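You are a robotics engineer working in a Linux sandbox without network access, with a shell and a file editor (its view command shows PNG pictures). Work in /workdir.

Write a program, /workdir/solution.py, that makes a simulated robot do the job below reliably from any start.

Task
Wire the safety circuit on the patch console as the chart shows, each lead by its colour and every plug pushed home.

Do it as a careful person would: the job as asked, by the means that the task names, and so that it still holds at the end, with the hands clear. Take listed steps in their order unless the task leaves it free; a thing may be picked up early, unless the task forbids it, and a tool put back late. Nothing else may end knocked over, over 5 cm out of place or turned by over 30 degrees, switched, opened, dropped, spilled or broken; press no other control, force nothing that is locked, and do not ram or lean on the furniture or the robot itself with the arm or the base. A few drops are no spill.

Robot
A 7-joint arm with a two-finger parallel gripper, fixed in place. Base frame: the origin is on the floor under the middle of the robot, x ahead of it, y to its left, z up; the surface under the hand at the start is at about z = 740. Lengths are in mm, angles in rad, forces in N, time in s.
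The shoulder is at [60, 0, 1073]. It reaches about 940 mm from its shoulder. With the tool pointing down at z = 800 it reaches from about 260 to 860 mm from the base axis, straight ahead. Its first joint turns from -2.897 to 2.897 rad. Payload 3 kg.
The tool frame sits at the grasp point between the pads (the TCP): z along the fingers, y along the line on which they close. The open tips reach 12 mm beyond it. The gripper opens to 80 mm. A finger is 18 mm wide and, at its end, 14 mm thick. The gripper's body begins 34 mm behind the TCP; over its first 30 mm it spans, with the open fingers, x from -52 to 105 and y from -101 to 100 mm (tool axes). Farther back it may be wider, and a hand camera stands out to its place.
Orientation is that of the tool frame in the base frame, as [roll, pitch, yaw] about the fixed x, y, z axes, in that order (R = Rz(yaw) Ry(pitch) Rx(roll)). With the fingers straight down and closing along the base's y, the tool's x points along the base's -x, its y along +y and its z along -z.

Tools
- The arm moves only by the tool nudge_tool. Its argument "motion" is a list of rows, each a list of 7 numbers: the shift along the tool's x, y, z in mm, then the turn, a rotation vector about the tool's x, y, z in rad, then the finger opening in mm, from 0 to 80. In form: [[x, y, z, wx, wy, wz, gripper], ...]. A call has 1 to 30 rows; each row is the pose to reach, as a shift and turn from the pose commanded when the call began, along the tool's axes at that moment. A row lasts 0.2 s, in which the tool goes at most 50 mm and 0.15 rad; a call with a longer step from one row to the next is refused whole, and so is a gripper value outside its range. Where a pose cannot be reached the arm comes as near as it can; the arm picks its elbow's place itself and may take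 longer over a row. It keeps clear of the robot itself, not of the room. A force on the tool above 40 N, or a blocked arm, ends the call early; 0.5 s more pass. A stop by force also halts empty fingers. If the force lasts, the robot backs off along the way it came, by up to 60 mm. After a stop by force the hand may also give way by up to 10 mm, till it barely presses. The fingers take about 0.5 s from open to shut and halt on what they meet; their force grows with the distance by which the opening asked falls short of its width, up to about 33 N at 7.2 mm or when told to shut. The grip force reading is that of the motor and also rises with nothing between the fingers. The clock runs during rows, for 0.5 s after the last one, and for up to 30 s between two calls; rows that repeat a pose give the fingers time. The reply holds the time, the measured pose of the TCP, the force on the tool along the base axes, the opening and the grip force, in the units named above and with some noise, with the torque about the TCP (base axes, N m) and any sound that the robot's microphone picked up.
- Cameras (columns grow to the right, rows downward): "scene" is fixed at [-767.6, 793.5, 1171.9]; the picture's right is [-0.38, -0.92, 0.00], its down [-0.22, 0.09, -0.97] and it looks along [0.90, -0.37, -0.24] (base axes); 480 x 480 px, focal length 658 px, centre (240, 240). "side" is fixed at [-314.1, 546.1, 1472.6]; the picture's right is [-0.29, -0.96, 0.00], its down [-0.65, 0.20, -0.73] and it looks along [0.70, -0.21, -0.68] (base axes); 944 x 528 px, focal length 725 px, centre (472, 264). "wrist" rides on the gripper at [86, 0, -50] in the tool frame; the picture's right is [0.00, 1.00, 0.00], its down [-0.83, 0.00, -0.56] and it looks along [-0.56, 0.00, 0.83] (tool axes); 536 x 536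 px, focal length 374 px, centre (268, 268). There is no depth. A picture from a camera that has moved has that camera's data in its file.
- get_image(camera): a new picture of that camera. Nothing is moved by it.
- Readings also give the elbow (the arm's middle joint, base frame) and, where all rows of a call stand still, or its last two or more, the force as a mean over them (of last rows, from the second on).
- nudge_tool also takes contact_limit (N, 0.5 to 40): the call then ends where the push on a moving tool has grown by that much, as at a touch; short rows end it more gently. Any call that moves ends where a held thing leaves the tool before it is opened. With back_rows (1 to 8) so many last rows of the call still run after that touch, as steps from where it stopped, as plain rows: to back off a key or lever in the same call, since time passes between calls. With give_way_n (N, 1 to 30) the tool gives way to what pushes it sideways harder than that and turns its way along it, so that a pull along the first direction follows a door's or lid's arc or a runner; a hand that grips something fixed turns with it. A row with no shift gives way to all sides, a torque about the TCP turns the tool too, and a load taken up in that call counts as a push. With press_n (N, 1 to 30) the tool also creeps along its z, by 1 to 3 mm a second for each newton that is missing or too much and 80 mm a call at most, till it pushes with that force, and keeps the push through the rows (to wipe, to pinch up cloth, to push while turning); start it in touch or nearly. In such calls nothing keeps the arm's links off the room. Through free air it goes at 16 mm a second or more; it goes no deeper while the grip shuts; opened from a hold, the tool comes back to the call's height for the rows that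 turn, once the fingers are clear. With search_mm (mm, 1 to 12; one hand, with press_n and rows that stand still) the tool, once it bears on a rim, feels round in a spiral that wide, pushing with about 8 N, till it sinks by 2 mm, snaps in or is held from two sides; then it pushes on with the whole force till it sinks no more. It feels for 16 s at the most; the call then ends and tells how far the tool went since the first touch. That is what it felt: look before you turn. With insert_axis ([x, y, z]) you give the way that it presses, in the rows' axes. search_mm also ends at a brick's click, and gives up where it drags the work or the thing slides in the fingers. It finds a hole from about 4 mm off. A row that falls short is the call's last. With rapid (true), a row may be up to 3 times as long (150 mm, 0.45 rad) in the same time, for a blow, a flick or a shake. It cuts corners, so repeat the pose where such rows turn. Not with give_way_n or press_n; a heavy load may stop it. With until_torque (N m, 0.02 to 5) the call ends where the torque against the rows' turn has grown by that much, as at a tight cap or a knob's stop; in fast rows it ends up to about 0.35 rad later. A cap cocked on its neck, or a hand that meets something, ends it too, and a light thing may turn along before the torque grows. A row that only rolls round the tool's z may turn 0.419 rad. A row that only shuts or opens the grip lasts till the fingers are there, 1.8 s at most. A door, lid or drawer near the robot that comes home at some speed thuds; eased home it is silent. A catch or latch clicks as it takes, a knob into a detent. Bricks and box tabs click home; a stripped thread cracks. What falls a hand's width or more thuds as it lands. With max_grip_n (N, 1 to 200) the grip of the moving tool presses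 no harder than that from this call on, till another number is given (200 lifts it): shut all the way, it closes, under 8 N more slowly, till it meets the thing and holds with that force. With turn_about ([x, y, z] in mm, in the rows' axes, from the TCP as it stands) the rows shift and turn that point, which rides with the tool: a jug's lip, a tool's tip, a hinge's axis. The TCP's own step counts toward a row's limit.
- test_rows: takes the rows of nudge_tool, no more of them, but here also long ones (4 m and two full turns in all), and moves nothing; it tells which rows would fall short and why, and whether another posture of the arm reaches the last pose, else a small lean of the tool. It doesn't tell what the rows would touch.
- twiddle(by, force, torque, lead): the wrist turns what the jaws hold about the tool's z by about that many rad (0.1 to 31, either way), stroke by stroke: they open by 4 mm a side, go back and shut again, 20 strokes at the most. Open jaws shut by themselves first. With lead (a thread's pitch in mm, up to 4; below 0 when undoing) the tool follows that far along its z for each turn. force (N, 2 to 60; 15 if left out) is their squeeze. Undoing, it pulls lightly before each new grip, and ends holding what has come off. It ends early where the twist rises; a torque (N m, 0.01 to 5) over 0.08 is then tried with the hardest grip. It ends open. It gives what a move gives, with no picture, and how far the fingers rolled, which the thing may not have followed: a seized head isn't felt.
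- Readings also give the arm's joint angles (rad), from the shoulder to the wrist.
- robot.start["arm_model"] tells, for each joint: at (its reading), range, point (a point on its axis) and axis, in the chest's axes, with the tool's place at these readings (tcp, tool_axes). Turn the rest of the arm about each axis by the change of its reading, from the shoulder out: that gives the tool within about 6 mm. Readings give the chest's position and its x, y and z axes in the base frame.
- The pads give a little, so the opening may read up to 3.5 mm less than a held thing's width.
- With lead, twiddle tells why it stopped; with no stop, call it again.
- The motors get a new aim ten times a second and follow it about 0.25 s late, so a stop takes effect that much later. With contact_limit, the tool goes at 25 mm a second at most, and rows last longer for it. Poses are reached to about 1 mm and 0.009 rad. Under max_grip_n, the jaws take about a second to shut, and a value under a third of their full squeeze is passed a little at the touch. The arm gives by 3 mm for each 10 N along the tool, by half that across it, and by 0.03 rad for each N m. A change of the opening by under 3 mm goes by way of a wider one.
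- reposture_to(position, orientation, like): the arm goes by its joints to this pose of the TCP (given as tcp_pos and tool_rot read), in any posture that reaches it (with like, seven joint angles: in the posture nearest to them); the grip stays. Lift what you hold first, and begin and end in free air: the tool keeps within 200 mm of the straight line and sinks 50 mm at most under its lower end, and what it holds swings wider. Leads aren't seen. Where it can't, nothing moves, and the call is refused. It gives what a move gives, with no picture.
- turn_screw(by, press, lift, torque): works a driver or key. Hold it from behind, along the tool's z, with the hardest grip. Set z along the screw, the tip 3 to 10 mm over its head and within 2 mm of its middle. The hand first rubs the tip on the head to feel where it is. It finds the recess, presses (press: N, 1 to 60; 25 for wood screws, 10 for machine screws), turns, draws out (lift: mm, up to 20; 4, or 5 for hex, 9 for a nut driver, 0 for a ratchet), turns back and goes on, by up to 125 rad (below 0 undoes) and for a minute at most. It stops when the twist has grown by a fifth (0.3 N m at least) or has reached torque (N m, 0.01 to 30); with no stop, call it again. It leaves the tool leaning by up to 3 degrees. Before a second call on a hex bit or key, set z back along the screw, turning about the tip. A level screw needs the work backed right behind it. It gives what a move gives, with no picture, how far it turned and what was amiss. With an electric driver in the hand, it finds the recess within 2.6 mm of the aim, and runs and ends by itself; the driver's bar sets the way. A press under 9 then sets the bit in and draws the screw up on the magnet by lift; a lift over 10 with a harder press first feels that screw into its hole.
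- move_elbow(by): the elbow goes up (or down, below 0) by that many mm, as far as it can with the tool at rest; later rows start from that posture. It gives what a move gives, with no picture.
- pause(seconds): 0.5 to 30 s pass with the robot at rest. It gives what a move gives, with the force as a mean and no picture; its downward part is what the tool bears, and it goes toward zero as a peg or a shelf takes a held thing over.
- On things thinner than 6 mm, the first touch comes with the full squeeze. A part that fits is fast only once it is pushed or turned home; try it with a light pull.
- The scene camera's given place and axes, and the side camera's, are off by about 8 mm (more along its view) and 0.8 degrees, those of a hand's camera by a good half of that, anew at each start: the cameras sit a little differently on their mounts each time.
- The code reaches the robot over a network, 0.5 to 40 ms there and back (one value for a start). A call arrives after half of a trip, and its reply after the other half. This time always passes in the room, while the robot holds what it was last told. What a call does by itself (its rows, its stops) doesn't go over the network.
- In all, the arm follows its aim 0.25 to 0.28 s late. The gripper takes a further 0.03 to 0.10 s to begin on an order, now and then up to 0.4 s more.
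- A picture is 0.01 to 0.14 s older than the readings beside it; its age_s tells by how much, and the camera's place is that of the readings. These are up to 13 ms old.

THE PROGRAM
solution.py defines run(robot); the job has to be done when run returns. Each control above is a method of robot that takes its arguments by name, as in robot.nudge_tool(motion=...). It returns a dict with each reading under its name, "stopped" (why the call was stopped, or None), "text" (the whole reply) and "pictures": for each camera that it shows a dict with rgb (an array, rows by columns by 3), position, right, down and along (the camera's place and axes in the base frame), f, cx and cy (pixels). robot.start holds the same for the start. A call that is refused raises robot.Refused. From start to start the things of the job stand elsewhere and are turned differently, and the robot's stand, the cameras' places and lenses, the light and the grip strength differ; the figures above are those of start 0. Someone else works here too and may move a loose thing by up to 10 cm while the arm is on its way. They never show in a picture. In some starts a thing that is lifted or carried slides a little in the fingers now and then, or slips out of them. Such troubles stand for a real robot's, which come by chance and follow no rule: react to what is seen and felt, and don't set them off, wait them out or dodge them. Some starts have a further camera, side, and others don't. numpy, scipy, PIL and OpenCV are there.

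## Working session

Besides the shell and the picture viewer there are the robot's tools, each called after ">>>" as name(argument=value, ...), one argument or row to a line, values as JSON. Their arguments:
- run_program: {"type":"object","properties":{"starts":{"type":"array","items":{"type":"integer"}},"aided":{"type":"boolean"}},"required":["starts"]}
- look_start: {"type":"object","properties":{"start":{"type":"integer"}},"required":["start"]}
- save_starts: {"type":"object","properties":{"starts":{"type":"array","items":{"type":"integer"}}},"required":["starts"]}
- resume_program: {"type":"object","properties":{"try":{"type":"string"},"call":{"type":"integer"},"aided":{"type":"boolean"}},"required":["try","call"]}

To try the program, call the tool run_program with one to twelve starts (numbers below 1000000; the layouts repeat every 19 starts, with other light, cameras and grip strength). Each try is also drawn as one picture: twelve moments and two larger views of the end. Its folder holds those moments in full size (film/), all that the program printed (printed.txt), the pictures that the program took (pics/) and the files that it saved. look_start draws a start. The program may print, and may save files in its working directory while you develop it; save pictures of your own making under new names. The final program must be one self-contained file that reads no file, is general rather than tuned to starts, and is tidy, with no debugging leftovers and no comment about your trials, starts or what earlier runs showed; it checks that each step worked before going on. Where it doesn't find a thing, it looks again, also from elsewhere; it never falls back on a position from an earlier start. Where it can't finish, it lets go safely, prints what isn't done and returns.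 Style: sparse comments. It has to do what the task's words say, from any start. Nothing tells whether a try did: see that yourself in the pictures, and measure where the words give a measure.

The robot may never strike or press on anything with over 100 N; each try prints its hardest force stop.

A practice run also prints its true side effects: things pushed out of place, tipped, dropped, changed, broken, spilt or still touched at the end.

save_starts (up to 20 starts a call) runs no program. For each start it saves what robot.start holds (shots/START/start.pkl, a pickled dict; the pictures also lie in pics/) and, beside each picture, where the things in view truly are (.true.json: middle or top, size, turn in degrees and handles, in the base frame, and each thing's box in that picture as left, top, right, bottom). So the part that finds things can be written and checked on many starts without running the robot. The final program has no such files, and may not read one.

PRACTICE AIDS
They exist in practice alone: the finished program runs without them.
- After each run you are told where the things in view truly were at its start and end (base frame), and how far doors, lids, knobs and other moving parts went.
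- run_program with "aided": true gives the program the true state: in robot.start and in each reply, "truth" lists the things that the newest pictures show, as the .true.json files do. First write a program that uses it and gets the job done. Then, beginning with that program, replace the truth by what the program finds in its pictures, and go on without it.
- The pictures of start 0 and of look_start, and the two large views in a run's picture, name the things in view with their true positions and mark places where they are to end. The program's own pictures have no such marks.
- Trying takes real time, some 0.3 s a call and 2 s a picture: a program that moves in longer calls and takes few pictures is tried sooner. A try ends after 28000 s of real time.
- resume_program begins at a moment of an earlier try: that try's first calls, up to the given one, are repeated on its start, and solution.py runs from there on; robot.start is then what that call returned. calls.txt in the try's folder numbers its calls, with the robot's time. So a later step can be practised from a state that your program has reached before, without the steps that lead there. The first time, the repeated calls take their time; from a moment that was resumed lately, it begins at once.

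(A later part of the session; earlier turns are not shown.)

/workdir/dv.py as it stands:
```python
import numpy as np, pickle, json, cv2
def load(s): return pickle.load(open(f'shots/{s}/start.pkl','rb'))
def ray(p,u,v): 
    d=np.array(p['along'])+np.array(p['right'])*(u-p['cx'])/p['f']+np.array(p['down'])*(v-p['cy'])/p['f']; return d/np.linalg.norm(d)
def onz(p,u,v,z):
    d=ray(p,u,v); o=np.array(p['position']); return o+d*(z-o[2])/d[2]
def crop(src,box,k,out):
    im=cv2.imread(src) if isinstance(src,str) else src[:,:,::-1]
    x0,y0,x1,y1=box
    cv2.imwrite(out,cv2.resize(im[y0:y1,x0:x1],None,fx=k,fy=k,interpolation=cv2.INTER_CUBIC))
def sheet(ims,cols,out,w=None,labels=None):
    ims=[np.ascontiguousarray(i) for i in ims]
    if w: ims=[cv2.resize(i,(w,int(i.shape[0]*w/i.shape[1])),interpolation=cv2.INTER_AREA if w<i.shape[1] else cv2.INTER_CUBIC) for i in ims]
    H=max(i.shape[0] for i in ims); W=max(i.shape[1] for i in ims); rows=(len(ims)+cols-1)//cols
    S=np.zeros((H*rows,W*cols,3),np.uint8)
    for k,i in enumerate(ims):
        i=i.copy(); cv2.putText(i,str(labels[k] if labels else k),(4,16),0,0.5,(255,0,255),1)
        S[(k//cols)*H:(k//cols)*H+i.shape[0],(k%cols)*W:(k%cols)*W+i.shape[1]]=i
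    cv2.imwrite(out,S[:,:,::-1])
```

View /workdir/view/a.png

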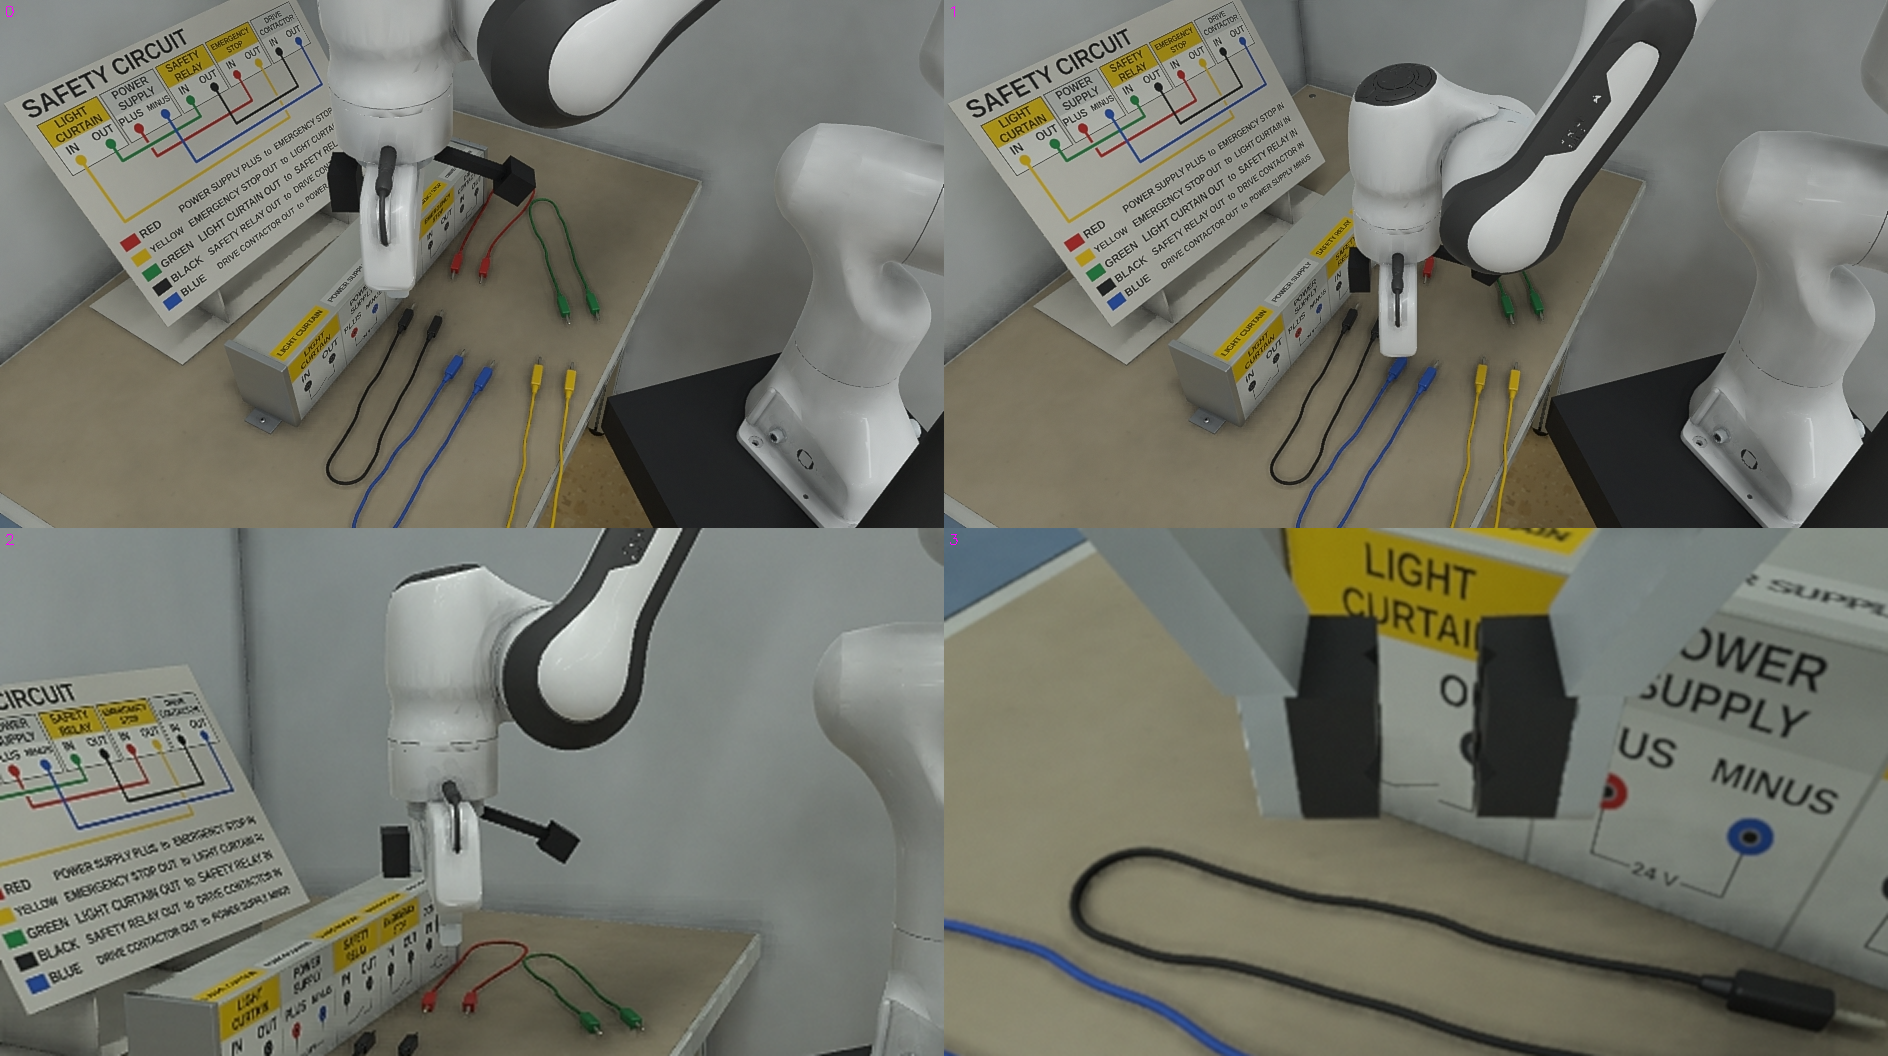

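```bash
cd /workdir; cat > ba0.py <<'E'
from dv import *
from scipy.spatial.transform import Rotation as Ro
from scipy.optimize import least_squares
np.set_printoptions(precision=2,suppress=True,linewidth=160)
L=[l for l in pickle.load(open('runs/003_start0/log.pkl','rb')) if l[1]=='wrist']
P=[l[2]['pictures']['wrist'] for l in L]
def tri(obs):
    A=np.zeros((3,3));b=np.zeros(3)
    for p,u,v in obs:
        d=ray(p,u,v);M=np.eye(3)-np.outer(d,d);A+=M;b+=M@p['position']
    return np.linalg.solve(A,b)
def S(k,x,y): return (P[k],535-(x%500)*536/500,535-(y%500)*536/500)
s0=tri([S(1,577,293),S(3,1628,150),S(8,30,1164),S(2,1054,354)]); s9=tri([S(1,957,296),S(5,931,663),S(0,449,199)])
print(s0,s9,np.linalg.norm(s9-s0)/9)
def cam(p,c):
    R=np.c_[p['right'],p['down'],p['along']]; R=Ro.from_matrix(R).as_matrix()
    return p['position']+R@c[:3], R@Ro.from_rotvec(c[3:6]).as_matrix()
def proj(p,X,c=np.zeros(10)):
    o,R=cam(p,c); q=(X-o)@R; n=q[...,:2]/q[...,2:]; r2=(n**2).sum(-1,keepdims=True)
    return n*(1+c[7]*r2)*p['f']*(1+c[6])+[p['cx']-.5+c[8],p['cy']-.5+c[9]]
X=np.array([s0+(s9-s0)*i/9 for i in range(10)]); c=np.zeros(10)
for it in range(3):
    u=(X[9]-X[0]);u[2]=0;u/=np.linalg.norm(u); obs=[]; tiles=[]
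    for k,p in enumerate(P):
        for i in range(10):
            g=np.arange(-48,49)*.25; G=X[i]+g[None,:,None]*u-g[:,None,None]*np.array([0,0,1.]); uv=proj(p,G,c).astype(np.float32)
            if uv.min()<0 or uv.max()>535: tiles.append(np.zeros((97,97,3),np.uint8)); continue
            t=cv2.remap(p['rgb'],uv[...,0],uv[...,1],cv2.INTER_CUBIC); m=t.min(2).astype(np.float32)
            h=np.arange(-31,32)*.25; r=np.hypot(h[None],h[:,None]); T=np.clip((r-6)*1.5+.5,0,1).astype(np.float32); T+=.35*np.exp(-((r-2.8)/.7)**2).astype(np.float32)
            M=cv2.matchTemplate(m,T,cv2.TM_CCOEFF_NORMED); y,x=np.unravel_index(M.argmax(),M.shape)
            if M.max()>.85 and 0<x<34 and 0<y<34:
                dx=.5*(M[y,x-1]-M[y,x+1])/(M[y,x-1]-2*M[y,x]+M[y,x+1]); dy=.5*(M[y-1,x]-M[y+1,x])/(M[y-1,x]-2*M[y,x]+M[y+1,x])
                obs.append((k,i,proj(p,X[i]+u*(x+dx-17)*.25-np.array([0,0,(y+dy-17)*.25]),c))); cv2.circle(t,(x+31,y+31),1,(255,0,255),-1)
            tiles.append(t)
    for nf in (6,7,8,10):
        def res(z):
            cc=np.zeros(10); cc[:nf]=z[30:]
            return np.concatenate([proj(P[k],z[3*i:3*i+3],cc)-uv for k,i,uv in obs])
        r=least_squares(res,np.r_[X.ravel(),c[:nf]],loss='soft_l1',x_scale='jac')
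        print(it,nf,len(obs),np.sqrt((res(r.x)**2).mean()).round(3),r.x[30:33],r.x[33:36]*57.3,r.x[36:]*100)
        if nf==8: best=r
    X=best.x[:30].reshape(10,3); c[:8]=best.x[30:]
print(X,np.linalg.norm(np.diff(X,axis=0),axis=1))
nf=8
R=res(best.x).reshape(-1,2)
for k in range(13):
    e=np.array([r for r,o in zip(R,obs) if o[0]==k])
    if len(e): print(k,len(e),e.mean(0),e.std(0))
sheet(tiles,20,'view/a.png')
pickle.dump((X,c),open('ba0.pkl','wb'))
E
python3 ba0.py
```

```text
[255.59 568.33 781.58] [567.69 263.05 780.69] 48.50888513659841
0 6 43 0.076 [0.97 1.03 2.55] [ 0.37 -0.27  0.07] []
0 7 43 0.074 [0.94 1.16 3.44] [ 0.39 -0.26  0.07] [-0.27]
0 8 43 0.074 [0.94 1.14 3.14] [ 0.39 -0.26  0.07] [-0.2   0.08]
0 10 43 0.069 [0.85 0.66 3.17] [ 0.42 -0.32  0.07] [ -0.24   0.07 -45.62 -51.63]
1 6 49 0.108 [0.86 0.89 2.46] [ 0.35 -0.21  0.1 ] []
1 7 49 0.108 [0.84 0.9  2.72] [ 0.36 -0.2   0.1 ] [-0.08]
1 8 49 0.108 [0.85 0.88 2.58] [ 0.36 -0.21  0.1 ] [-0.05  0.06]
1 10 49 0.103 [0.8  0.59 2.6 ] [ 0.41 -0.25  0.1 ] [ -0.08   0.07 -32.61 -53.75]
2 6 49 0.108 [0.86 0.89 2.46] [ 0.36 -0.21  0.1 ] []
2 7 49 0.108 [0.84 0.9  2.69] [ 0.36 -0.2   0.1 ] [-0.07]
2 8 49 0.108 [0.85 0.88 2.54] [ 0.36 -0.21  0.1 ] [-0.04  0.07]
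2 10 49 0.103 [0.8  0.6  2.57] [ 0.41 -0.25  0.1 ] [ -0.07   0.08 -32.57 -52.82]
[[256.44 568.71 779.96]
 [290.53 534.65 780.15]
 [324.31 499.88 781.05]
 [358.33 465.91 781.28]
 [392.23 431.94 781.36]
 [426.17 398.02 781.49]
 [460.09 364.13 781.63]
 [493.84 330.26 781.82]
 [527.56 296.41 781.98]
 [560.43 262.56 783.01]] [48.18 48.49 48.08 47.99 47.99 47.95 47.81 47.78 47.19]
0 10 [-0.05  0.07] [0.06 0.03]
1 10 [-0.02 -0.02] [0.05 0.06]
2 10 [-0.01 -0.  ] [0.03 0.13]
8 5 [-0.03  0.01] [0.03 0.05]
9 7 [-0.06  0.04] [0.03 0.08]
10 6 [ 0.25 -0.05] [0.06 0.04]
12 1 [ 0.05 -0.47] [0. 0.]
```

View /workdir/view/a.png

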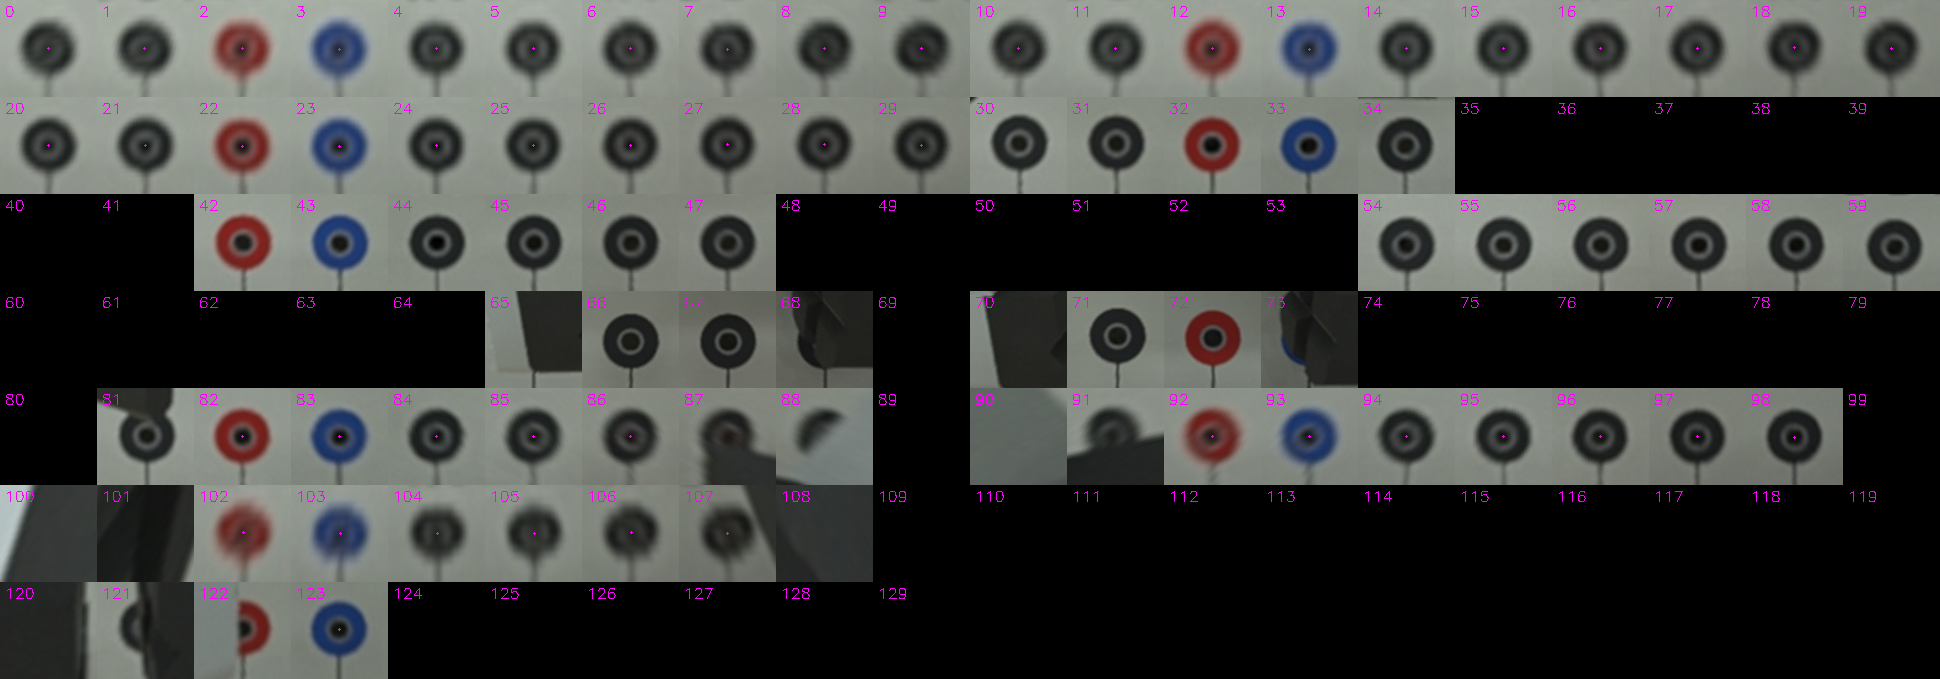

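```bash
cd /workdir; sed -i 's/(r-6)\*1.5/(r-7)*1.5/; s/h=np.arange(-31,32)/h=np.arange(-35,36)/; s/0<x<34 and 0<y<34/0<x<26 and 0<y<26/; s/dx-17/dx-13/; s/dy-17/dy-13/; s/(x+31,y+31)/(x+35,y+35)/; s/M.max()>.85/M.max()>.8/' ba0.py; python3 ba0.py | tail -28
cat >> ba0.py <<'E'
C=X.mean(0); u=(X[9]-X[0]);u[2]=0;u/=np.linalg.norm(u); Z=np.array([0,0,1.]); n=np.cross(Z,u)
print(C,u)
def rect(k,o,a,b,ra,rb,s):
    A=np.arange(*ra,s);B=np.arange(*rb,s)[::-1]; G=o+A[None,:,None]*a+B[:,None,None]*b; uv=proj(P[k],G,c).astype(np.float32)
    t=cv2.remap(P[k]['rgb'],uv[...,0],uv[...,1],cv2.INTER_CUBIC)
    for v in range(int(np.ceil(ra[0]/10))*10,int(ra[1]),10):
        x=int((v-ra[0])/s); cv2.line(t,(x,0),(x,6 if v%50 else 14),(255,0,255))
    for v in range(int(np.ceil(rb[0]/10))*10,int(rb[1]),10):
        y=int((rb[1]-v)/s)-1; cv2.line(t,(0,y),(6 if v%50 else 24,y),(255,0,255))
    return t
O=np.r_[C[:2],740]
sheet([rect(1,O,u,Z,(-280,280),(-10,120),.3),rect(0,O+Z*97,u,n,(-280,280),(-20,110),.3),rect(10,O+Z*8,u,n,(-280,280),(-130,0),.3)],1,'view/a.png')
E
python3 ba0.py | tail -1
```

```text
1 8 70 0.194 [1.47 0.86 2.74] [ 0.38 -0.24  0.17] [-0.12  0.04]
1 10 70 0.186 [1.52 0.6  2.46] [ 0.5  -0.18  0.17] [ -0.05  -0.02  45.13 -96.42]
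2 6 70 0.196 [1.49 0.89 2.39] [ 0.38 -0.24  0.17] []
2 7 70 0.194 [1.48 0.87 2.73] [ 0.38 -0.24  0.17] [-0.11]
2 8 70 0.194 [1.48 0.86 2.73] [ 0.38 -0.24  0.17] [-0.12  0.04]
2 10 70 0.186 [1.52 0.6  2.44] [ 0.5  -0.18  0.17] [ -0.05  -0.03  46.34 -97.  ]
[[255.88 567.66 781.03]
 [289.74 533.43 781.38]
 [324.06 500.06 781.1 ]
 [358.11 466.19 780.99]
 [392.07 432.26 780.95]
 [425.95 398.17 781.11]
 [459.81 364.21 781.2 ]
 [493.62 330.35 781.26]
 [527.7  296.53 781.15]
 [562.55 262.77 780.71]] [48.15 47.87 48.03 48.   48.07 47.95 47.86 48.   48.53]
0 10 [0.02 0.08] [0.1 0.1]
1 10 [-0.1  0. ] [0.09 0.07]
2 10 [-0.21  0.01] [0.08 0.19]
3 5 [-0.25  0.02] [0.12 0.11]
4 6 [ 0.18 -0.08] [0.11 0.13]
5 6 [0.17 0.34] [0.07 0.15]
6 2 [-0.17  0.12] [0.04 0.05]
7 2 [ 0.13 -0.36] [0.1  0.24]
8 5 [ 0.01 -0.2 ] [0.08 0.13]
9 7 [-0.09 -0.08] [0.09 0.11]
10 6 [0.38 0.01] [0.09 0.08]
12 1 [ 0.17 -0.18] [0. 0.]
[408.95 415.16 781.09] [ 0.71 -0.71  0.  ]
```

View /workdir/view/a.png

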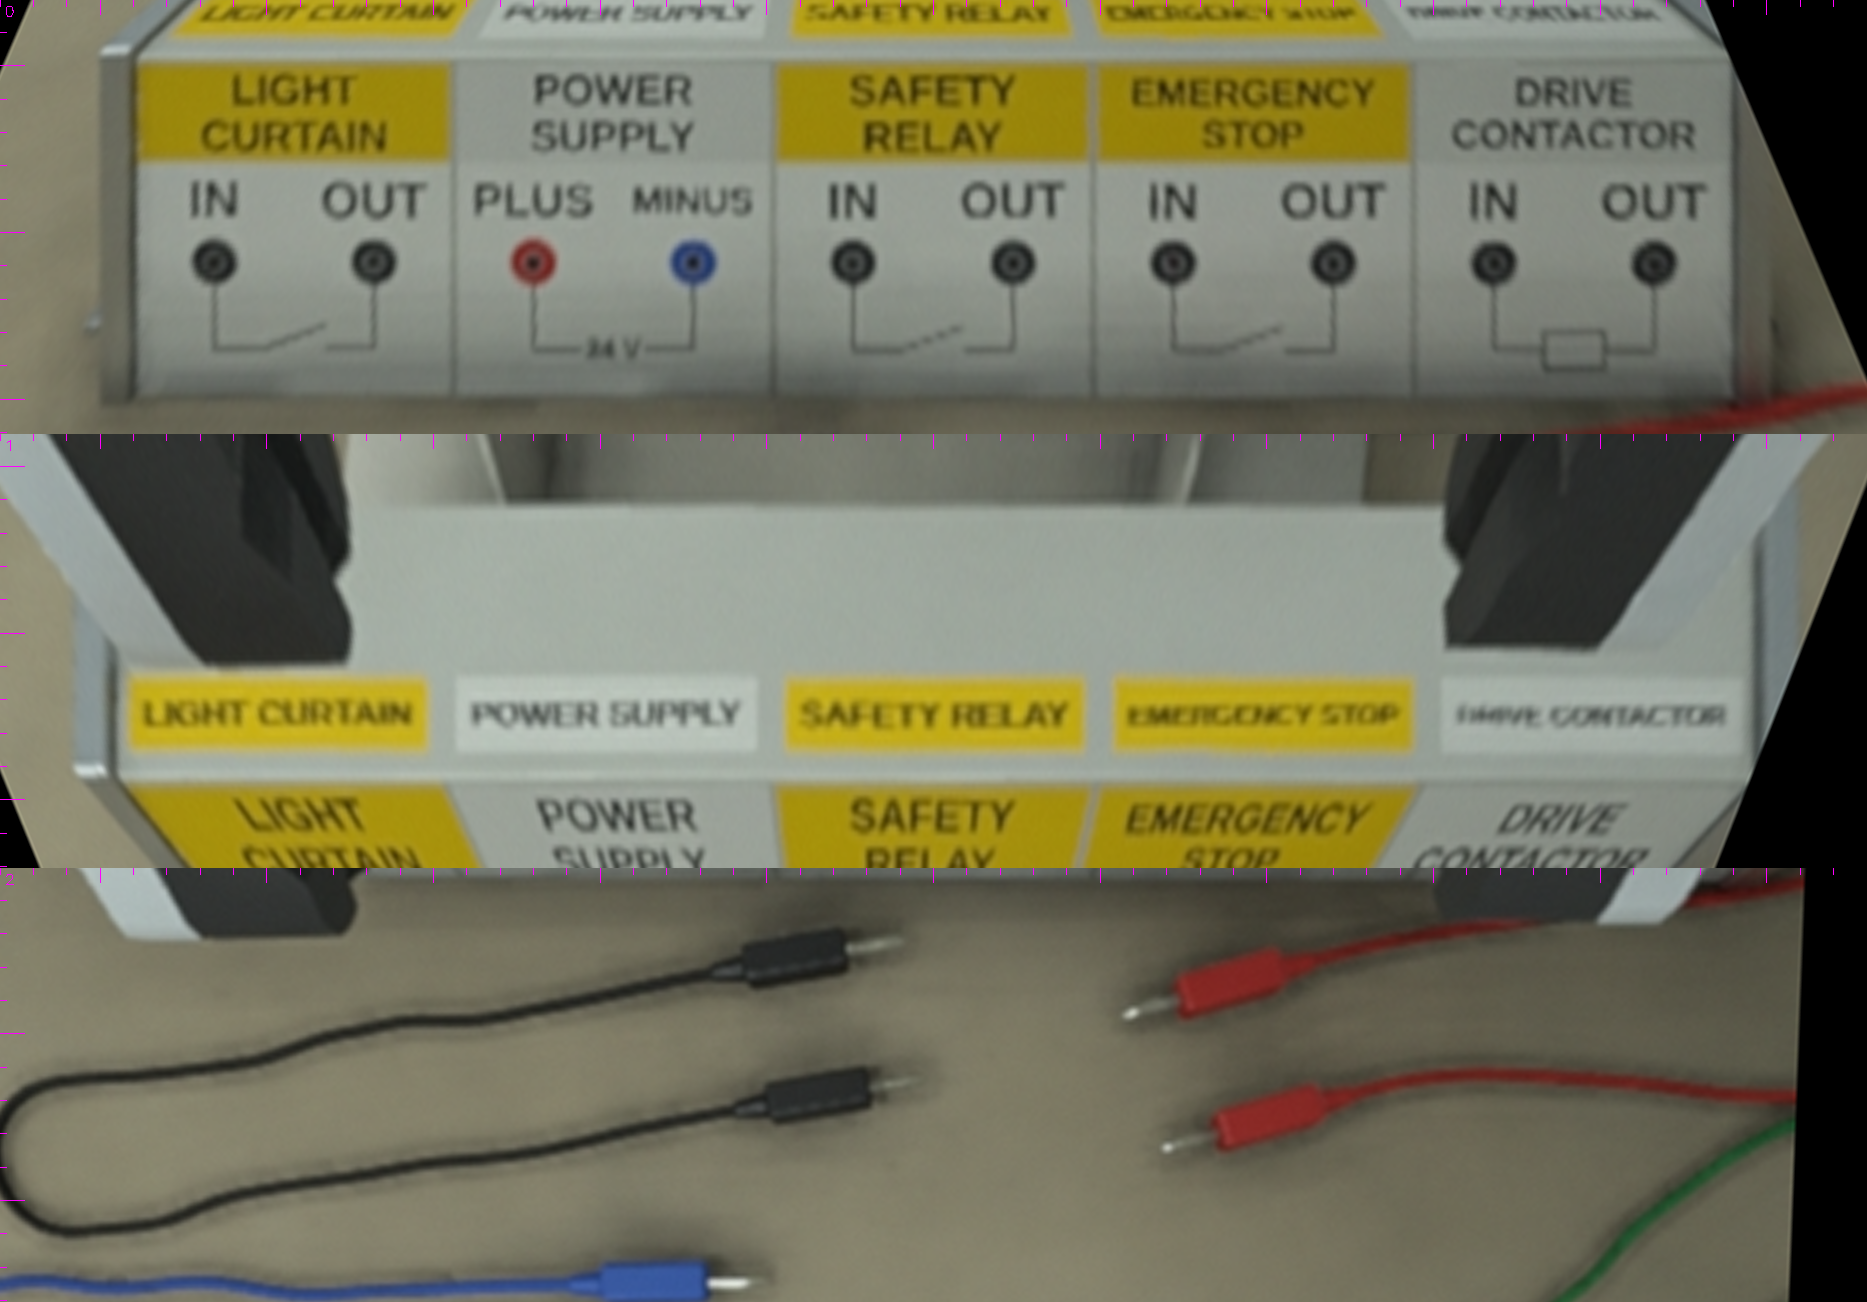

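```bash
cd /workdir; cat > base0.py <<'E'
import numpy as np, pickle
from scipy.spatial.transform import Rotation as Ro
np.set_printoptions(precision=2,suppress=True,linewidth=160)
def frame(yaw,tilt=0.0):
    f=np.array([np.cos(yaw),np.sin(yaw),0]); z=np.array([0,0,-1.0])
    Z=z*np.cos(tilt)+f*np.sin(tilt); X=-f*np.cos(tilt)+z*np.sin(tilt)
    return np.c_[X,np.cross(Z,X),Z]
class Arm:
    def __init__(s,robot):
        s.r=robot; s.take(robot.start); s.grip=80.; s.log=[]; s.cp,s.cR=s.p,s.R
    def take(s,d):
        s.d=d; s.p=np.array(d['tcp_pos']); s.R=Ro.from_euler('xyz',d['tool_rot']).as_matrix(); return d
    def move(s,p=None,R=None,grip=None,step=40,hold=1,say='',**k):
        R=s.cR if R is None else R; p=s.cp if p is None else np.array(p,float)
        if grip is not None: s.grip=grip
        dp=s.cR.T@(p-s.cp); w=Ro.from_matrix(s.cR.T@R).as_rotvec()
        n=int(max(1,np.ceil(np.linalg.norm(dp)/step),np.ceil(np.linalg.norm(w)/0.13)))
        if n+hold>30:
            s.move(s.cp+(p-s.cp)/2,s.cR@Ro.from_rotvec(w/2).as_matrix(),step=step,hold=0,**k); return s.move(p,R,step=step,hold=hold,**k)
        rows=[[*map(float,dp*t),*map(float,w*t),float(s.grip)] for t in [i/n for i in range(1,n+1)]+[1]*hold]
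        d=s.take(s.r.nudge_tool(motion=rows,**k))
        print(say,'t',d['clock'],s.loc(s.p),'err',s.p-p,Ro.from_matrix(s.R.T@R).as_rotvec()*57.3,d['stopped'],d.get('mean force',d['wrist_force']),d['gripper_width'],d['grip_force'],[l for l in d['text'].split('\n') if l.split(':')[0] not in ('clock','tcp_pos','tool_rot','wrist_force','mean force','ft_torque','gripper_width','grip_force','joint angles','elbow','chest position','chest axes',"joints allow a turn about the tool's z of")])
        s.cp,s.cR=p,R
        if d['stopped'] or 'press_n' in k: s.cp=s.p
        return d
    def loc(s,p): return p
    def shot(s,cam='wrist',tag=''):
        d=s.r.get_image(camera=cam); s.log.append((tag,cam,d,s.d)); return d
    def save(s): pickle.dump(s.log,open('log.pkl','wb'))
yaw=np.radians(45.0); n=np.array([np.cos(yaw),np.sin(yaw),0]); u=np.array([n[1],-n[0],0]); C=np.array([409.0,415.2,740.]); Z=np.array([0,0,1.])
def P(x,y,z): return C+u*x+n*y+Z*z
Arm.loc=lambda s,p: np.array([u,n,Z])@(p-C)
rad=np.radians
E
cat base0.py > solution.py; cat >> solution.py <<'E'
def run(robot):
    a=Arm(robot)
    a.move(P(40,-120,150),frame(yaw,rad(15)),hold=0,grip=0)
    for i in range(3): a.move(hold=2)
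    for d in ([0,0,1],[0,0,1],[0,0,-1],[0,0,-.5],[.5,0,0],[.5,0,0],[-1,0,0],[0,30,0],[0,0,-50],[-100,0,0],[100,0,0]):
        a.move(a.cp+d,hold=2)
    for t,z in ((0,42),(8,42),(12,42),(16,42),(20,42),(25,42),(20,28),(30,30)):
        a.move(P(40,-70,z),frame(yaw,rad(t)),hold=0)
        a.move(P(40,0,z),step=5,contact_limit=3,say=f'face {t}')
    a.move(P(40,-70,60),frame(yaw,0))
    a.move(P(40,-140,60),frame(yaw+rad(90),0))
    a.move(P(40,-140,28),frame(yaw+rad(90),0))
    a.move(P(40,-40,28),step=5,contact_limit=3,say='side')
    a.move(P(40,-140,60))
    for t in (0,15,20,25,30,35):
        a.move(P(45,-70,50),frame(yaw,rad(t)),hold=0)
        a.move(P(45,-70,0),step=4,contact_limit=3,say=f'table {t}')
        print(a.d['ft_torque'])
    a.move(P(45,-70,150),frame(yaw,0),hold=0)
E
```

```text
(no output)
```

>>> run_program(
  starts=[0],
)

```text
start 0: the program ran to its end; ended at 76 s after 49 calls; force stops 3, the hardest at 40 N; side effects: none; picture: runs/004_start0/film.png
truly, at the start (base frame, mm): red lead middle [548.0, 226.0, 743.0]; red plug middle [423.0, 293.0, 746.0], turned 150.0 degrees; red plug middle [444.0, 330.0, 746.0], turned 150.0 degrees; yellow lead middle [81.0, 339.0, 742.0]; yellow plug middle [198.0, 251.0, 746.0], turned -134.0 degrees; yellow plug middle [218.0, 288.0, 746.0], turned -145.0 degrees; green lead middle [456.0, 168.0, 743.0]; green plug middle [310.0, 170.0, 746.0], turned 166.0 degrees; green plug middle [316.0, 211.0, 746.0], turned 160.0 degrees; black lead middle [232.0, 490.0, 743.0]; black plug middle [338.0, 390.0, 746.0], turned 139.0 degrees; black plug middle [362.0, 424.0, 746.0], turned 132.0 degrees; blue lead middle [145.0, 469.0, 743.0]; blue plug middle [234.0, 354.0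, 746.0], turned 123.0 degrees; blue plug middle [263.0, 384.0, 746.0], turned 125.0 degrees; wiring chart middle [575.0, 619.0, 908.0], turned -50.0 degrees
truly, at the end (base frame, mm): red lead middle [548.0, 226.0, 743.0]; red plug middle [423.0, 293.0, 746.0], turned 150.0 degrees; red plug middle [444.0, 330.0, 746.0], turned 150.0 degrees; yellow lead middle [81.0, 339.0, 742.0]; yellow plug middle [198.0, 251.0, 746.0], turned -134.0 degrees; yellow plug middle [218.0, 288.0, 746.0], turned -145.0 degrees; green lead middle [456.0, 168.0, 743.0]; green plug middle [310.0, 170.0, 746.0], turned 166.0 degrees; green plug middle [316.0, 211.0, 746.0], turned 160.0 degrees; black lead middle [232.0, 490.0, 743.0]; black plug middle [338.0, 390.0, 746.0], turned 139.0 degrees; black plug middle [362.0, 424.0, 746.0], turned 132.0 degrees; blue lead middle [145.0, 469.0, 743.0]; blue plug middle [234.0, 354.0, 746.0], turned 123.0 degrees; blue plug middle [263.0, 384.0, 746.0], turned 125.0 degrees; wiring chart middle [575.0, 619.0, 908.0], turned -50.0 degrees
 commanded pose is now the measured one']
[0.0, -0.01, -0.03]
 t 63.9 [ 45.82 -70.85  50.3 ] err [-0.02 -1.18  0.3 ] [ 0.13 -1.26 -0.21] None [-0.6, -1.1, 1.0] 0.1 0.0 ['stops so far: 2, the hardest at 40 N']
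table 20 t 66.5 [ 44.97 -70.99  14.5 ] err [-0.72 -0.68 14.5 ] [ 0.1  -1.26 -0.32] stopped in row 11: the force on the tool passed its limit at 40 N (the readings are from after the stop); the commanded pose is now the measured one [0.6, 0.6, 0.3] 0.1 0.1 ['stops so far: 3, the hardest at 40 N', 'stopped in row 11: the force on the tool passed its limit at 40 N (the readings are from after the stop); the commanded pose is now the measured one']
[0.0, -0.01, -0.01]
 t 67.3 [ 44.41 -68.17  51.  ] err [0.88 1.72 1.  ] [ 0.12 -1.28 -0.2 ] None [0.0, 0.4, 0.7] 0.1 0.0 ['stops so far: 3, the hardest at 40 N']
table 25 t 70.0 [ 44.19 -69.23  14.9 ] err [-0.02  1.12 14.9 ] [ 0.12 -1.28 -0.2 ] stopped in row 11: the force on the tool changed by as much as was asked; the commanded pose now lies on the row's line, as far along as the tool got [0.5, -0.3, -0.2] 0.1 0.2 ['stops so far: 3, the hardest at 40 N', "stopped in row 11: the force on the tool changed by as much as was asked; the commanded pose now lies on the row's line, as far along as the tool got"]
[-0.01, -0.02, -0.02]
 t 70.7 [ 47.52 -70.29  50.  ] err [ 1.58 -1.98  0.  ] [ 0.19 -1.41 -0.24] None [-0.6, -0.4, -0.8] 0.1 0.1 ['stops so far: 3, the hardest at 40 N']
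table 30 t 72.8 [ 46.17 -70.07  24.3 ] err [ 0.78 -0.88 24.3 ] [ 0.24 -1.41 -0.14] None [0.5, -1.0, 0.0] 0.1 0.0 ['out of reach, approached as far as the arm can: row 8 (row 8: joint 6 at its end (1 is at the shoulder); short by 5.0 mm and 0.0 rad)', 'stops so far: 3, the hardest at 40 N']
[-0.04, 0.01, -0.01]
 t 73.6 [ 44.41 -68.87  41.9 ] err [ 0.38  1.22 -8.1 ] [ 0.2  -5.32 -0.2 ] None [-0.4, -0.2, -0.1] 0.1 0.0 ['out of reach, approached as far as the arm can: row 1 (row 1: joint 6 at its end (1 is at the shoulder); short by 7.0 mm and 0.017 rad)', 'stops so far: 3, the hardest at 40 N']
table 35 t 74.5 [ 45.33 -67.25  37.2 ] err [ 2.18  1.72 37.2 ] [ 0.06 -5.38 -0.24] None [0.5, 0.5, -0.2] 0.1 0.0 ['out of reach, approached as far as the arm can: row 2 (row 2: joint 6 at its end (1 is at the shoulder); short by 3.0 mm and 0.0 rad)', 'stops so far: 3, the hardest at 40 N']
[-0.05, -0.01, -0.05]
 t 76.0 [ 46.32 -51.97 186.5 ] err [13.68 11.82 36.5 ] [ 0.1  -5.27 -0.28] None [1.0, 0.2, 0.4] 0.1 0.1 ['stops so far: 3, the hardest at 40 N']
```

```bash
cd /workdir; cat $(ls -d runs/* | tail -1)/printed.txt | cut -c1-260
```

```text
 t 2.1 [  40.73 -120.49  147.8 ] err [ 0.17 -0.86 -2.2 ] [-0.09  0.01  0.01] None [-0.1, 0.0, 0.1] 0.1 25.8 []
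 t 3.2 [  41.37 -119.57  147.7 ] err [ 1.27 -0.66 -2.3 ] [-0.15  0.01 -0.21] None [-0.07, -0.03, 0.06] 0.1 25.5 []
 t 4.3 [  41.37 -119.57  147.7 ] err [ 1.27 -0.66 -2.3 ] [-0.15  0.01 -0.21] None [-0.17, 0.17, 0.08] 0.1 26.3 []
 t 5.5 [  41.37 -119.57  147.7 ] err [ 1.27 -0.66 -2.3 ] [-0.15  0.01 -0.21] None [0.01, 0.04, -0.11] 0.1 25.5 []
 t 6.6 [  40.87 -119.78  149.4 ] err [ 0.77 -0.46 -1.6 ] [-0.15  0.01 -0.21] None [0.03, -0.08, -0.18] 0.1 25.7 []
 t 7.7 [  40.94 -119.85  150.4 ] err [ 0.77 -0.56 -1.6 ] [-0.15  0.01 -0.21] None [-0.16, 0.07, 0.18] 0.1 26.8 []
 t 8.8 [  40.94 -119.85  150.4 ] err [ 0.77 -0.56 -0.6 ] [-0.15  0.01 -0.21] None [-0.12, 0.12, -0.19] 0.1 25.7 []
 t 10.0 [  41.22 -120.56  149.2 ] err [ 0.47 -1.26 -1.3 ] [-0.15  0.01 -0.21] None [-0.28, 0.18, 0.06] 0.1 25.4 []
 t 11.1 [  41.15 -120.49  149.2 ] err [-0.03 -1.16 -1.3 ] [-0.15  0.01 -0.21] None [-0.32, -0.01, 0.26] 0.1 25.6 []
 t 12.2 [  40.73 -119.78  150.  ] err [-0.33 -0.36 -0.5 ] [-0.15  0.01 -0.21] None [0.26, 0.31, -0.02] 0.1 26.1 []
 t 13.3 [  39.74 -120.21  150.3 ] err [-0.33  0.04 -0.2 ] [-0.15  0.01 -0.21] None [-0.11, -0.26, -0.06] 0.1 25.4 []
 t 14.5 [ 18.81 -98.29 151.6 ] err [0.37 0.34 1.1 ] [-0.15  0.01 -0.21] None [-0.02, 0.67, -0.07] 0.1 25.8 []
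 t 15.8 [ 18.24 -97.86 100.4 ] err [ 0.27  1.04 -0.1 ] [-0.15  0.01 -0.21] None [0.1, -0.03, -0.4] 0.1 26.1 []
 t 17.5 [ -49.43 -170.91  101.4 ] err [ 0.77 -2.76  0.9 ] [-0.15  0.01 -0.21] None [0.14, -0.15, 0.22] 0.1 25.7 []
 t 19.1 [ 19.3  -98.92 101.5 ] err [ 0.27 -0.46  1.  ] [-0.15  0.01 -0.21] None [0.58, 0.0, 0.34] 0.1 25.9 []
 t 20.4 [ 36.56 -69.51  41.7 ] err [-2.09  2.78 -0.3 ] [ 0.09 -0.11 -0.1 ] None [0.2, 0.1, -0.3] 0.1 25.3 []
face 0 t 21.9 [ 39.81 -52.54  42.4 ] err [-37.28 -37.02   0.4 ] [ 0.09  0.23 -0.1 ] stopped in row 5: the force on the tool changed by as much as was asked; the commanded pose now lies on the row's line, as far along as the tool got [0.3, 0.5, -0.2] 0.1 25.9 [
 t 23.1 [ 40.38 -69.51  40.5 ] err [ 0.61  0.08 -1.5 ] [-0.03  0.08  0.01] None [0.2, 0.3, -0.4] 0.1 25.5 []
face 8 t 25.0 [ 39.95 -45.89  40.5 ] err [-32.48 -32.42  -1.5 ] [-0.03  0.08  0.01] stopped in row 7: the force on the tool changed by as much as was asked; the commanded pose now lies on the row's line, as far along as the tool got [-0.1, -0.3, 0.2] 0.1 26.2 
 t 25.8 [ 40.59 -70.14  42.3 ] err [ 0.31 -0.52  0.3 ] [ 0.09 -0.08  0.01] None [0.8, 0.2, 1.5] 0.1 25.7 []
face 12 t 27.8 [ 39.24 -42.21  42.1 ] err [-30.38 -29.32   0.1 ] [ 0.07 -0.03 -0.1 ] stopped in row 7: the force on the tool changed by as much as was asked; the commanded pose now lies on the row's line, as far along as the tool got [-0.1, 0.4, 0.4] 0.1 25.5 
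 t 28.5 [ 39.67 -71.49  44.4 ] err [-1.29 -0.82  2.4 ] [-0.09  0.21  0.01] None [0.3, -0.6, 0.0] 0.1 25.6 []
face 16 t 30.6 [ 41.15 -38.04  44.  ] err [-26.08 -27.72   2.  ] [-0.15  0.33  0.01] stopped in row 8: the force on the tool changed by as much as was asked; the commanded pose now lies on the row's line, as far along as the tool got [-1.1, 0.0, -0.3] 0.1 25.6
 t 31.4 [ 41.44 -70.43  40.7 ] err [ 0.71 -1.32 -1.3 ] [ 0.06  0.23 -0.1 ] None [0.6, 0.3, -0.6] 0.1 26.0 []
face 20 t 33.7 [ 41.01 -33.94  40.9 ] err [-23.28 -24.72  -1.1 ] [ 0.06  0.28 -0.1 ] stopped in row 9: the force on the tool changed by as much as was asked; the commanded pose now lies on the row's line, as far along as the tool got [1.1, -0.5, 0.5] 0.1 25.6 
 t 34.4 [ 38.4  -73.33  42.  ] err [-3.49 -1.22  0.  ] [ 0.04 -0.31  0.01] None [0.1, -0.8, -0.2] 0.1 25.8 []
face 25 t 37.0 [ 38.96 -28.64  41.5 ] err [-20.98 -19.52  -0.5 ] [ 0.05  0.1  -0.09] stopped in row 10: the force on the tool changed by as much as was asked; the commanded pose now lies on the row's line, as far along as the tool got [-0.3, -0.6, -0.8] 0.1 26
 t 38.1 [ 39.24 -70.22  30.5 ] err [-0.69  0.38  2.5 ] [-0.01 -0.   -0.1 ] None [0.0, -0.3, -0.6] 0.1 26.0 []
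face 20 t 40.4 [ 39.17 -34.08  28.2 ] err [-24.68 -23.52   0.2 ] [-0.07  0.11 -0.1 ] stopped in row 9: the force on the tool changed by as much as was asked; the commanded pose now lies on the row's line, as far along as the tool got [1.7, 0.0, -1.6] 0.1 25.7 
 t 41.4 [ 40.87 -67.18  30.5 ] err [2.61 1.38 0.5 ] [-0.14 -0.78 -0.09] None [-0.4, 0.6, -0.5] 0.1 25.4 ['out of reach, approached as far as the arm can: row 2 (row 2: joint 6 at its end (1 is at the shoulder); short by 4.0 mm and 0.017 rad)']
face 30 t 43.9 [ 40.73 -24.04  30.  ] err [-16.48 -17.52   0.  ] [-0.09 -0.61  0.01] stopped in row 10: the force on the tool changed by as much as was asked; the commanded pose now lies on the row's line, as far along as the tool got [0.3, 0.1, 0.2] 0.1 26.2 
 t 45.6 [ 38.75 -70.71  61.2 ] err [-1.39  0.38  1.2 ] [-0.02 -0.8  -0.1 ] None [0.7, 0.1, 0.4] 0.1 25.8 []
 t 49.0 [  38.54 -140.5    61.2 ] err [-1.39  0.68  1.2 ] [ 1.01  0.23 -0.09] None [0.8, 0.2, 0.4] 0.1 25.6 []
 t 49.9 [  40.8  -142.76   29.1 ] err [-1.39 -2.52  1.1 ] [ 1.01  0.23 -0.2 ] None [-0.3, -0.2, -0.5] 0.1 26.8 []
side t 52.3 [  39.53 -102.32   28.9 ] err [-44.4  -43.73   0.9 ] [ 1.12  0.   -0.09] stopped in row 10: the force on the tool passed its limit at 40 N (the readings are from after the stop); the commanded pose is now the measured one [-0.3, -0.1, -0.7] 0.1 0.0
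 t 53.4 [  40.09 -140.22   59.9 ] err [-0.09 -0.22 -0.1 ] [ 0.89  0.12 -0.09] None [-0.1, 0.1, 0.2] 0.1 0.1 ['stops so far: 1, the hardest at 40 N']
 t 56.5 [ 45.11 -68.73  49.6 ] err [ 0.98  0.82 -0.4 ] [ 0.44 -0.97 -0.51] None [1.2, 0.3, -0.5] 0.1 0.1 ['stops so far: 1, the hardest at 40 N']
table 0 t 59.3 [ 45.18 -70.5   12.6 ] err [-0.22 -0.48 12.6 ] [ 0.32 -0.92 -0.22] stopped in row 11: the force on the tool changed by as much as was asked; the commanded pose now lies on the row's line, as far along as the tool got [-1.1, 0.6, 1.1] 0.1 0.1 ['s
[-0.01, 0.01, 0.0]
 t 60.5 [ 45.04 -69.65  49.7 ] err [ 0.28  0.22 -0.3 ] [ 0.15 -1.02 -0.21] None [0.7, 0.2, -0.6] 0.1 0.1 ['stops so far: 1, the hardest at 40 N']
table 15 t 63.2 [ 44.9 -70.5  14. ] err [-0.42 -0.28 14.  ] [ 0.15 -1.08 -0.21] stopped in row 11: the force on the tool passed its limit at 40 N (the readings are from after the stop); the commanded pose is now the measured one [-0.1, 0.3, -0.4] 0.1 0.1 ['sto
[0.0, -0.01, -0.03]
 t 63.9 [ 45.82 -70.85  50.3 ] err [-0.02 -1.18  0.3 ] [ 0.13 -1.26 -0.21] None [-0.6, -1.1, 1.0] 0.1 0.0 ['stops so far: 2, the hardest at 40 N']
table 20 t 66.5 [ 44.97 -70.99  14.5 ] err [-0.72 -0.68 14.5 ] [ 0.1  -1.26 -0.32] stopped in row 11: the force on the tool passed its limit at 40 N (the readings are from after the stop); the commanded pose is now the measured one [0.6, 0.6, 0.3] 0.1 0.1 ['st
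[0.0, -0.01, -0.01]
 t 67.3 [ 44.41 -68.17  51.  ] err [0.88 1.72 1.  ] [ 0.12 -1.28 -0.2 ] None [0.0, 0.4, 0.7] 0.1 0.0 ['stops so far: 3, the hardest at 40 N']
table 25 t 70.0 [ 44.19 -69.23  14.9 ] err [-0.02  1.12 14.9 ] [ 0.12 -1.28 -0.2 ] stopped in row 11: the force on the tool changed by as much as was asked; the commanded pose now lies on the row's line, as far along as the tool got [0.5, -0.3, -0.2] 0.1 0.2 [
[-0.01, -0.02, -0.02]
 t 70.7 [ 47.52 -70.29  50.  ] err [ 1.58 -1.98  0.  ] [ 0.19 -1.41 -0.24] None [-0.6, -0.4, -0.8] 0.1 0.1 ['stops so far: 3, the hardest at 40 N']
table 30 t 72.8 [ 46.17 -70.07  24.3 ] err [ 0.78 -0.88 24.3 ] [ 0.24 -1.41 -0.14] None [0.5, -1.0, 0.0] 0.1 0.0 ['out of reach, approached as far as the arm can: row 8 (row 8: joint 6 at its end (1 is at the shoulder); short by 5.0 mm and 0.0 rad)', 'stops so
[-0.04, 0.01, -0.01]
 t 73.6 [ 44.41 -68.87  41.9 ] err [ 0.38  1.22 -8.1 ] [ 0.2  -5.32 -0.2 ] None [-0.4, -0.2, -0.1] 0.1 0.0 ['out of reach, approached as far as the arm can: row 1 (row 1: joint 6 at its end (1 is at the shoulder); short by 7.0 mm and 0.017 rad)', 'stops so far
table 35 t 74.5 [ 45.33 -67.25  37.2 ] err [ 2.18  1.72 37.2 ] [ 0.06 -5.38 -0.24] None [0.5, 0.5, -0.2] 0.1 0.0 ['out of reach, approached as far as the arm can: row 2 (row 2: joint 6 at its end (1 is at the shoulder); short by 3.0 mm and 0.0 rad)', 'stops so
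[-0.05, -0.01, -0.05]
 t 76.0 [ 46.32 -51.97 186.5 ] err [13.68 11.82 36.5 ] [ 0.1  -5.27 -0.28] None [1.0, 0.2, 0.4] 0.1 0.1 ['stops so far: 3, the hardest at 40 N']
```

```bash
cd /workdir; cat base0.py > solution.py; cat >> solution.py <<'E'
def run(robot):
    a=Arm(robot)
    def settle(p,tol=.4,n=6):
        for i in range(n):
            e=p-a.p
            if np.linalg.norm(e)<tol: break
            a.move(a.cp+e,hold=1,say='  fix')
    a.move(P(0,15,150),frame(yaw,0),hold=0,grip=0)
    a.move(P(0,15,122))
    a.move(P(0,15,105),step=1.5,contact_limit=2,say='top')
    a.move(P(0,15,150))
    a.move(P(0,-100,150),grip=30)
    rs=np.random.RandomState(0); E=[]
    for s in (.1,.3,1,3,10):
        for i in range(10):
            d=rs.randn(3); d*=s/np.linalg.norm(d); p0=a.p; a.move(a.cp+d,hold=1,say='noise'); E.append(np.r_[d,a.p-p0-d,a.p-a.cp])
    np.save('E.npy',E)
    T=rad(25)
    a.move(P(-93,-124.5,80),frame(yaw-rad(90),T),hold=2); a.shot(tag='pre')
    a.move(P(-93,-124.5,25),hold=1); settle(P(-93,-124.5,25)); a.shot(tag='pre2')
    a.move(P(-93,-124.5,16),hold=1); settle(P(-93,-124.5,15.7),.5)
    a.move(grip=0,hold=4); a.shot(tag='grasp')
    a.move(P(-93,-124.5,90),hold=2); a.shot(tag='lift'); a.shot('side')
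    a.move(P(-72,-70,60),frame(yaw,T),hold=2); a.shot(tag='front')
    a.move(P(-72,-47,50),hold=2); settle(P(-72,-47,50.3)); a.shot(tag='near'); a.shot('side')
    for y in range(-45,-19,2):
        a.move(a.cp+2*n,hold=1,say='in')
        if np.linalg.norm(a.d['wrist_force'])>22: break
    a.shot(tag='in'); a.shot('side')
    a.move(grip=24,hold=3); a.shot(tag='open')
    a.move(a.cp-n*25+Z*25,hold=2); a.shot(tag='away')
    a.move(P(-72,-120,120),frame(yaw,rad(0)),grip=80,hold=2); a.shot(tag='away'); a.shot('side')
    a.save()
E
```

```text
(no output)
```

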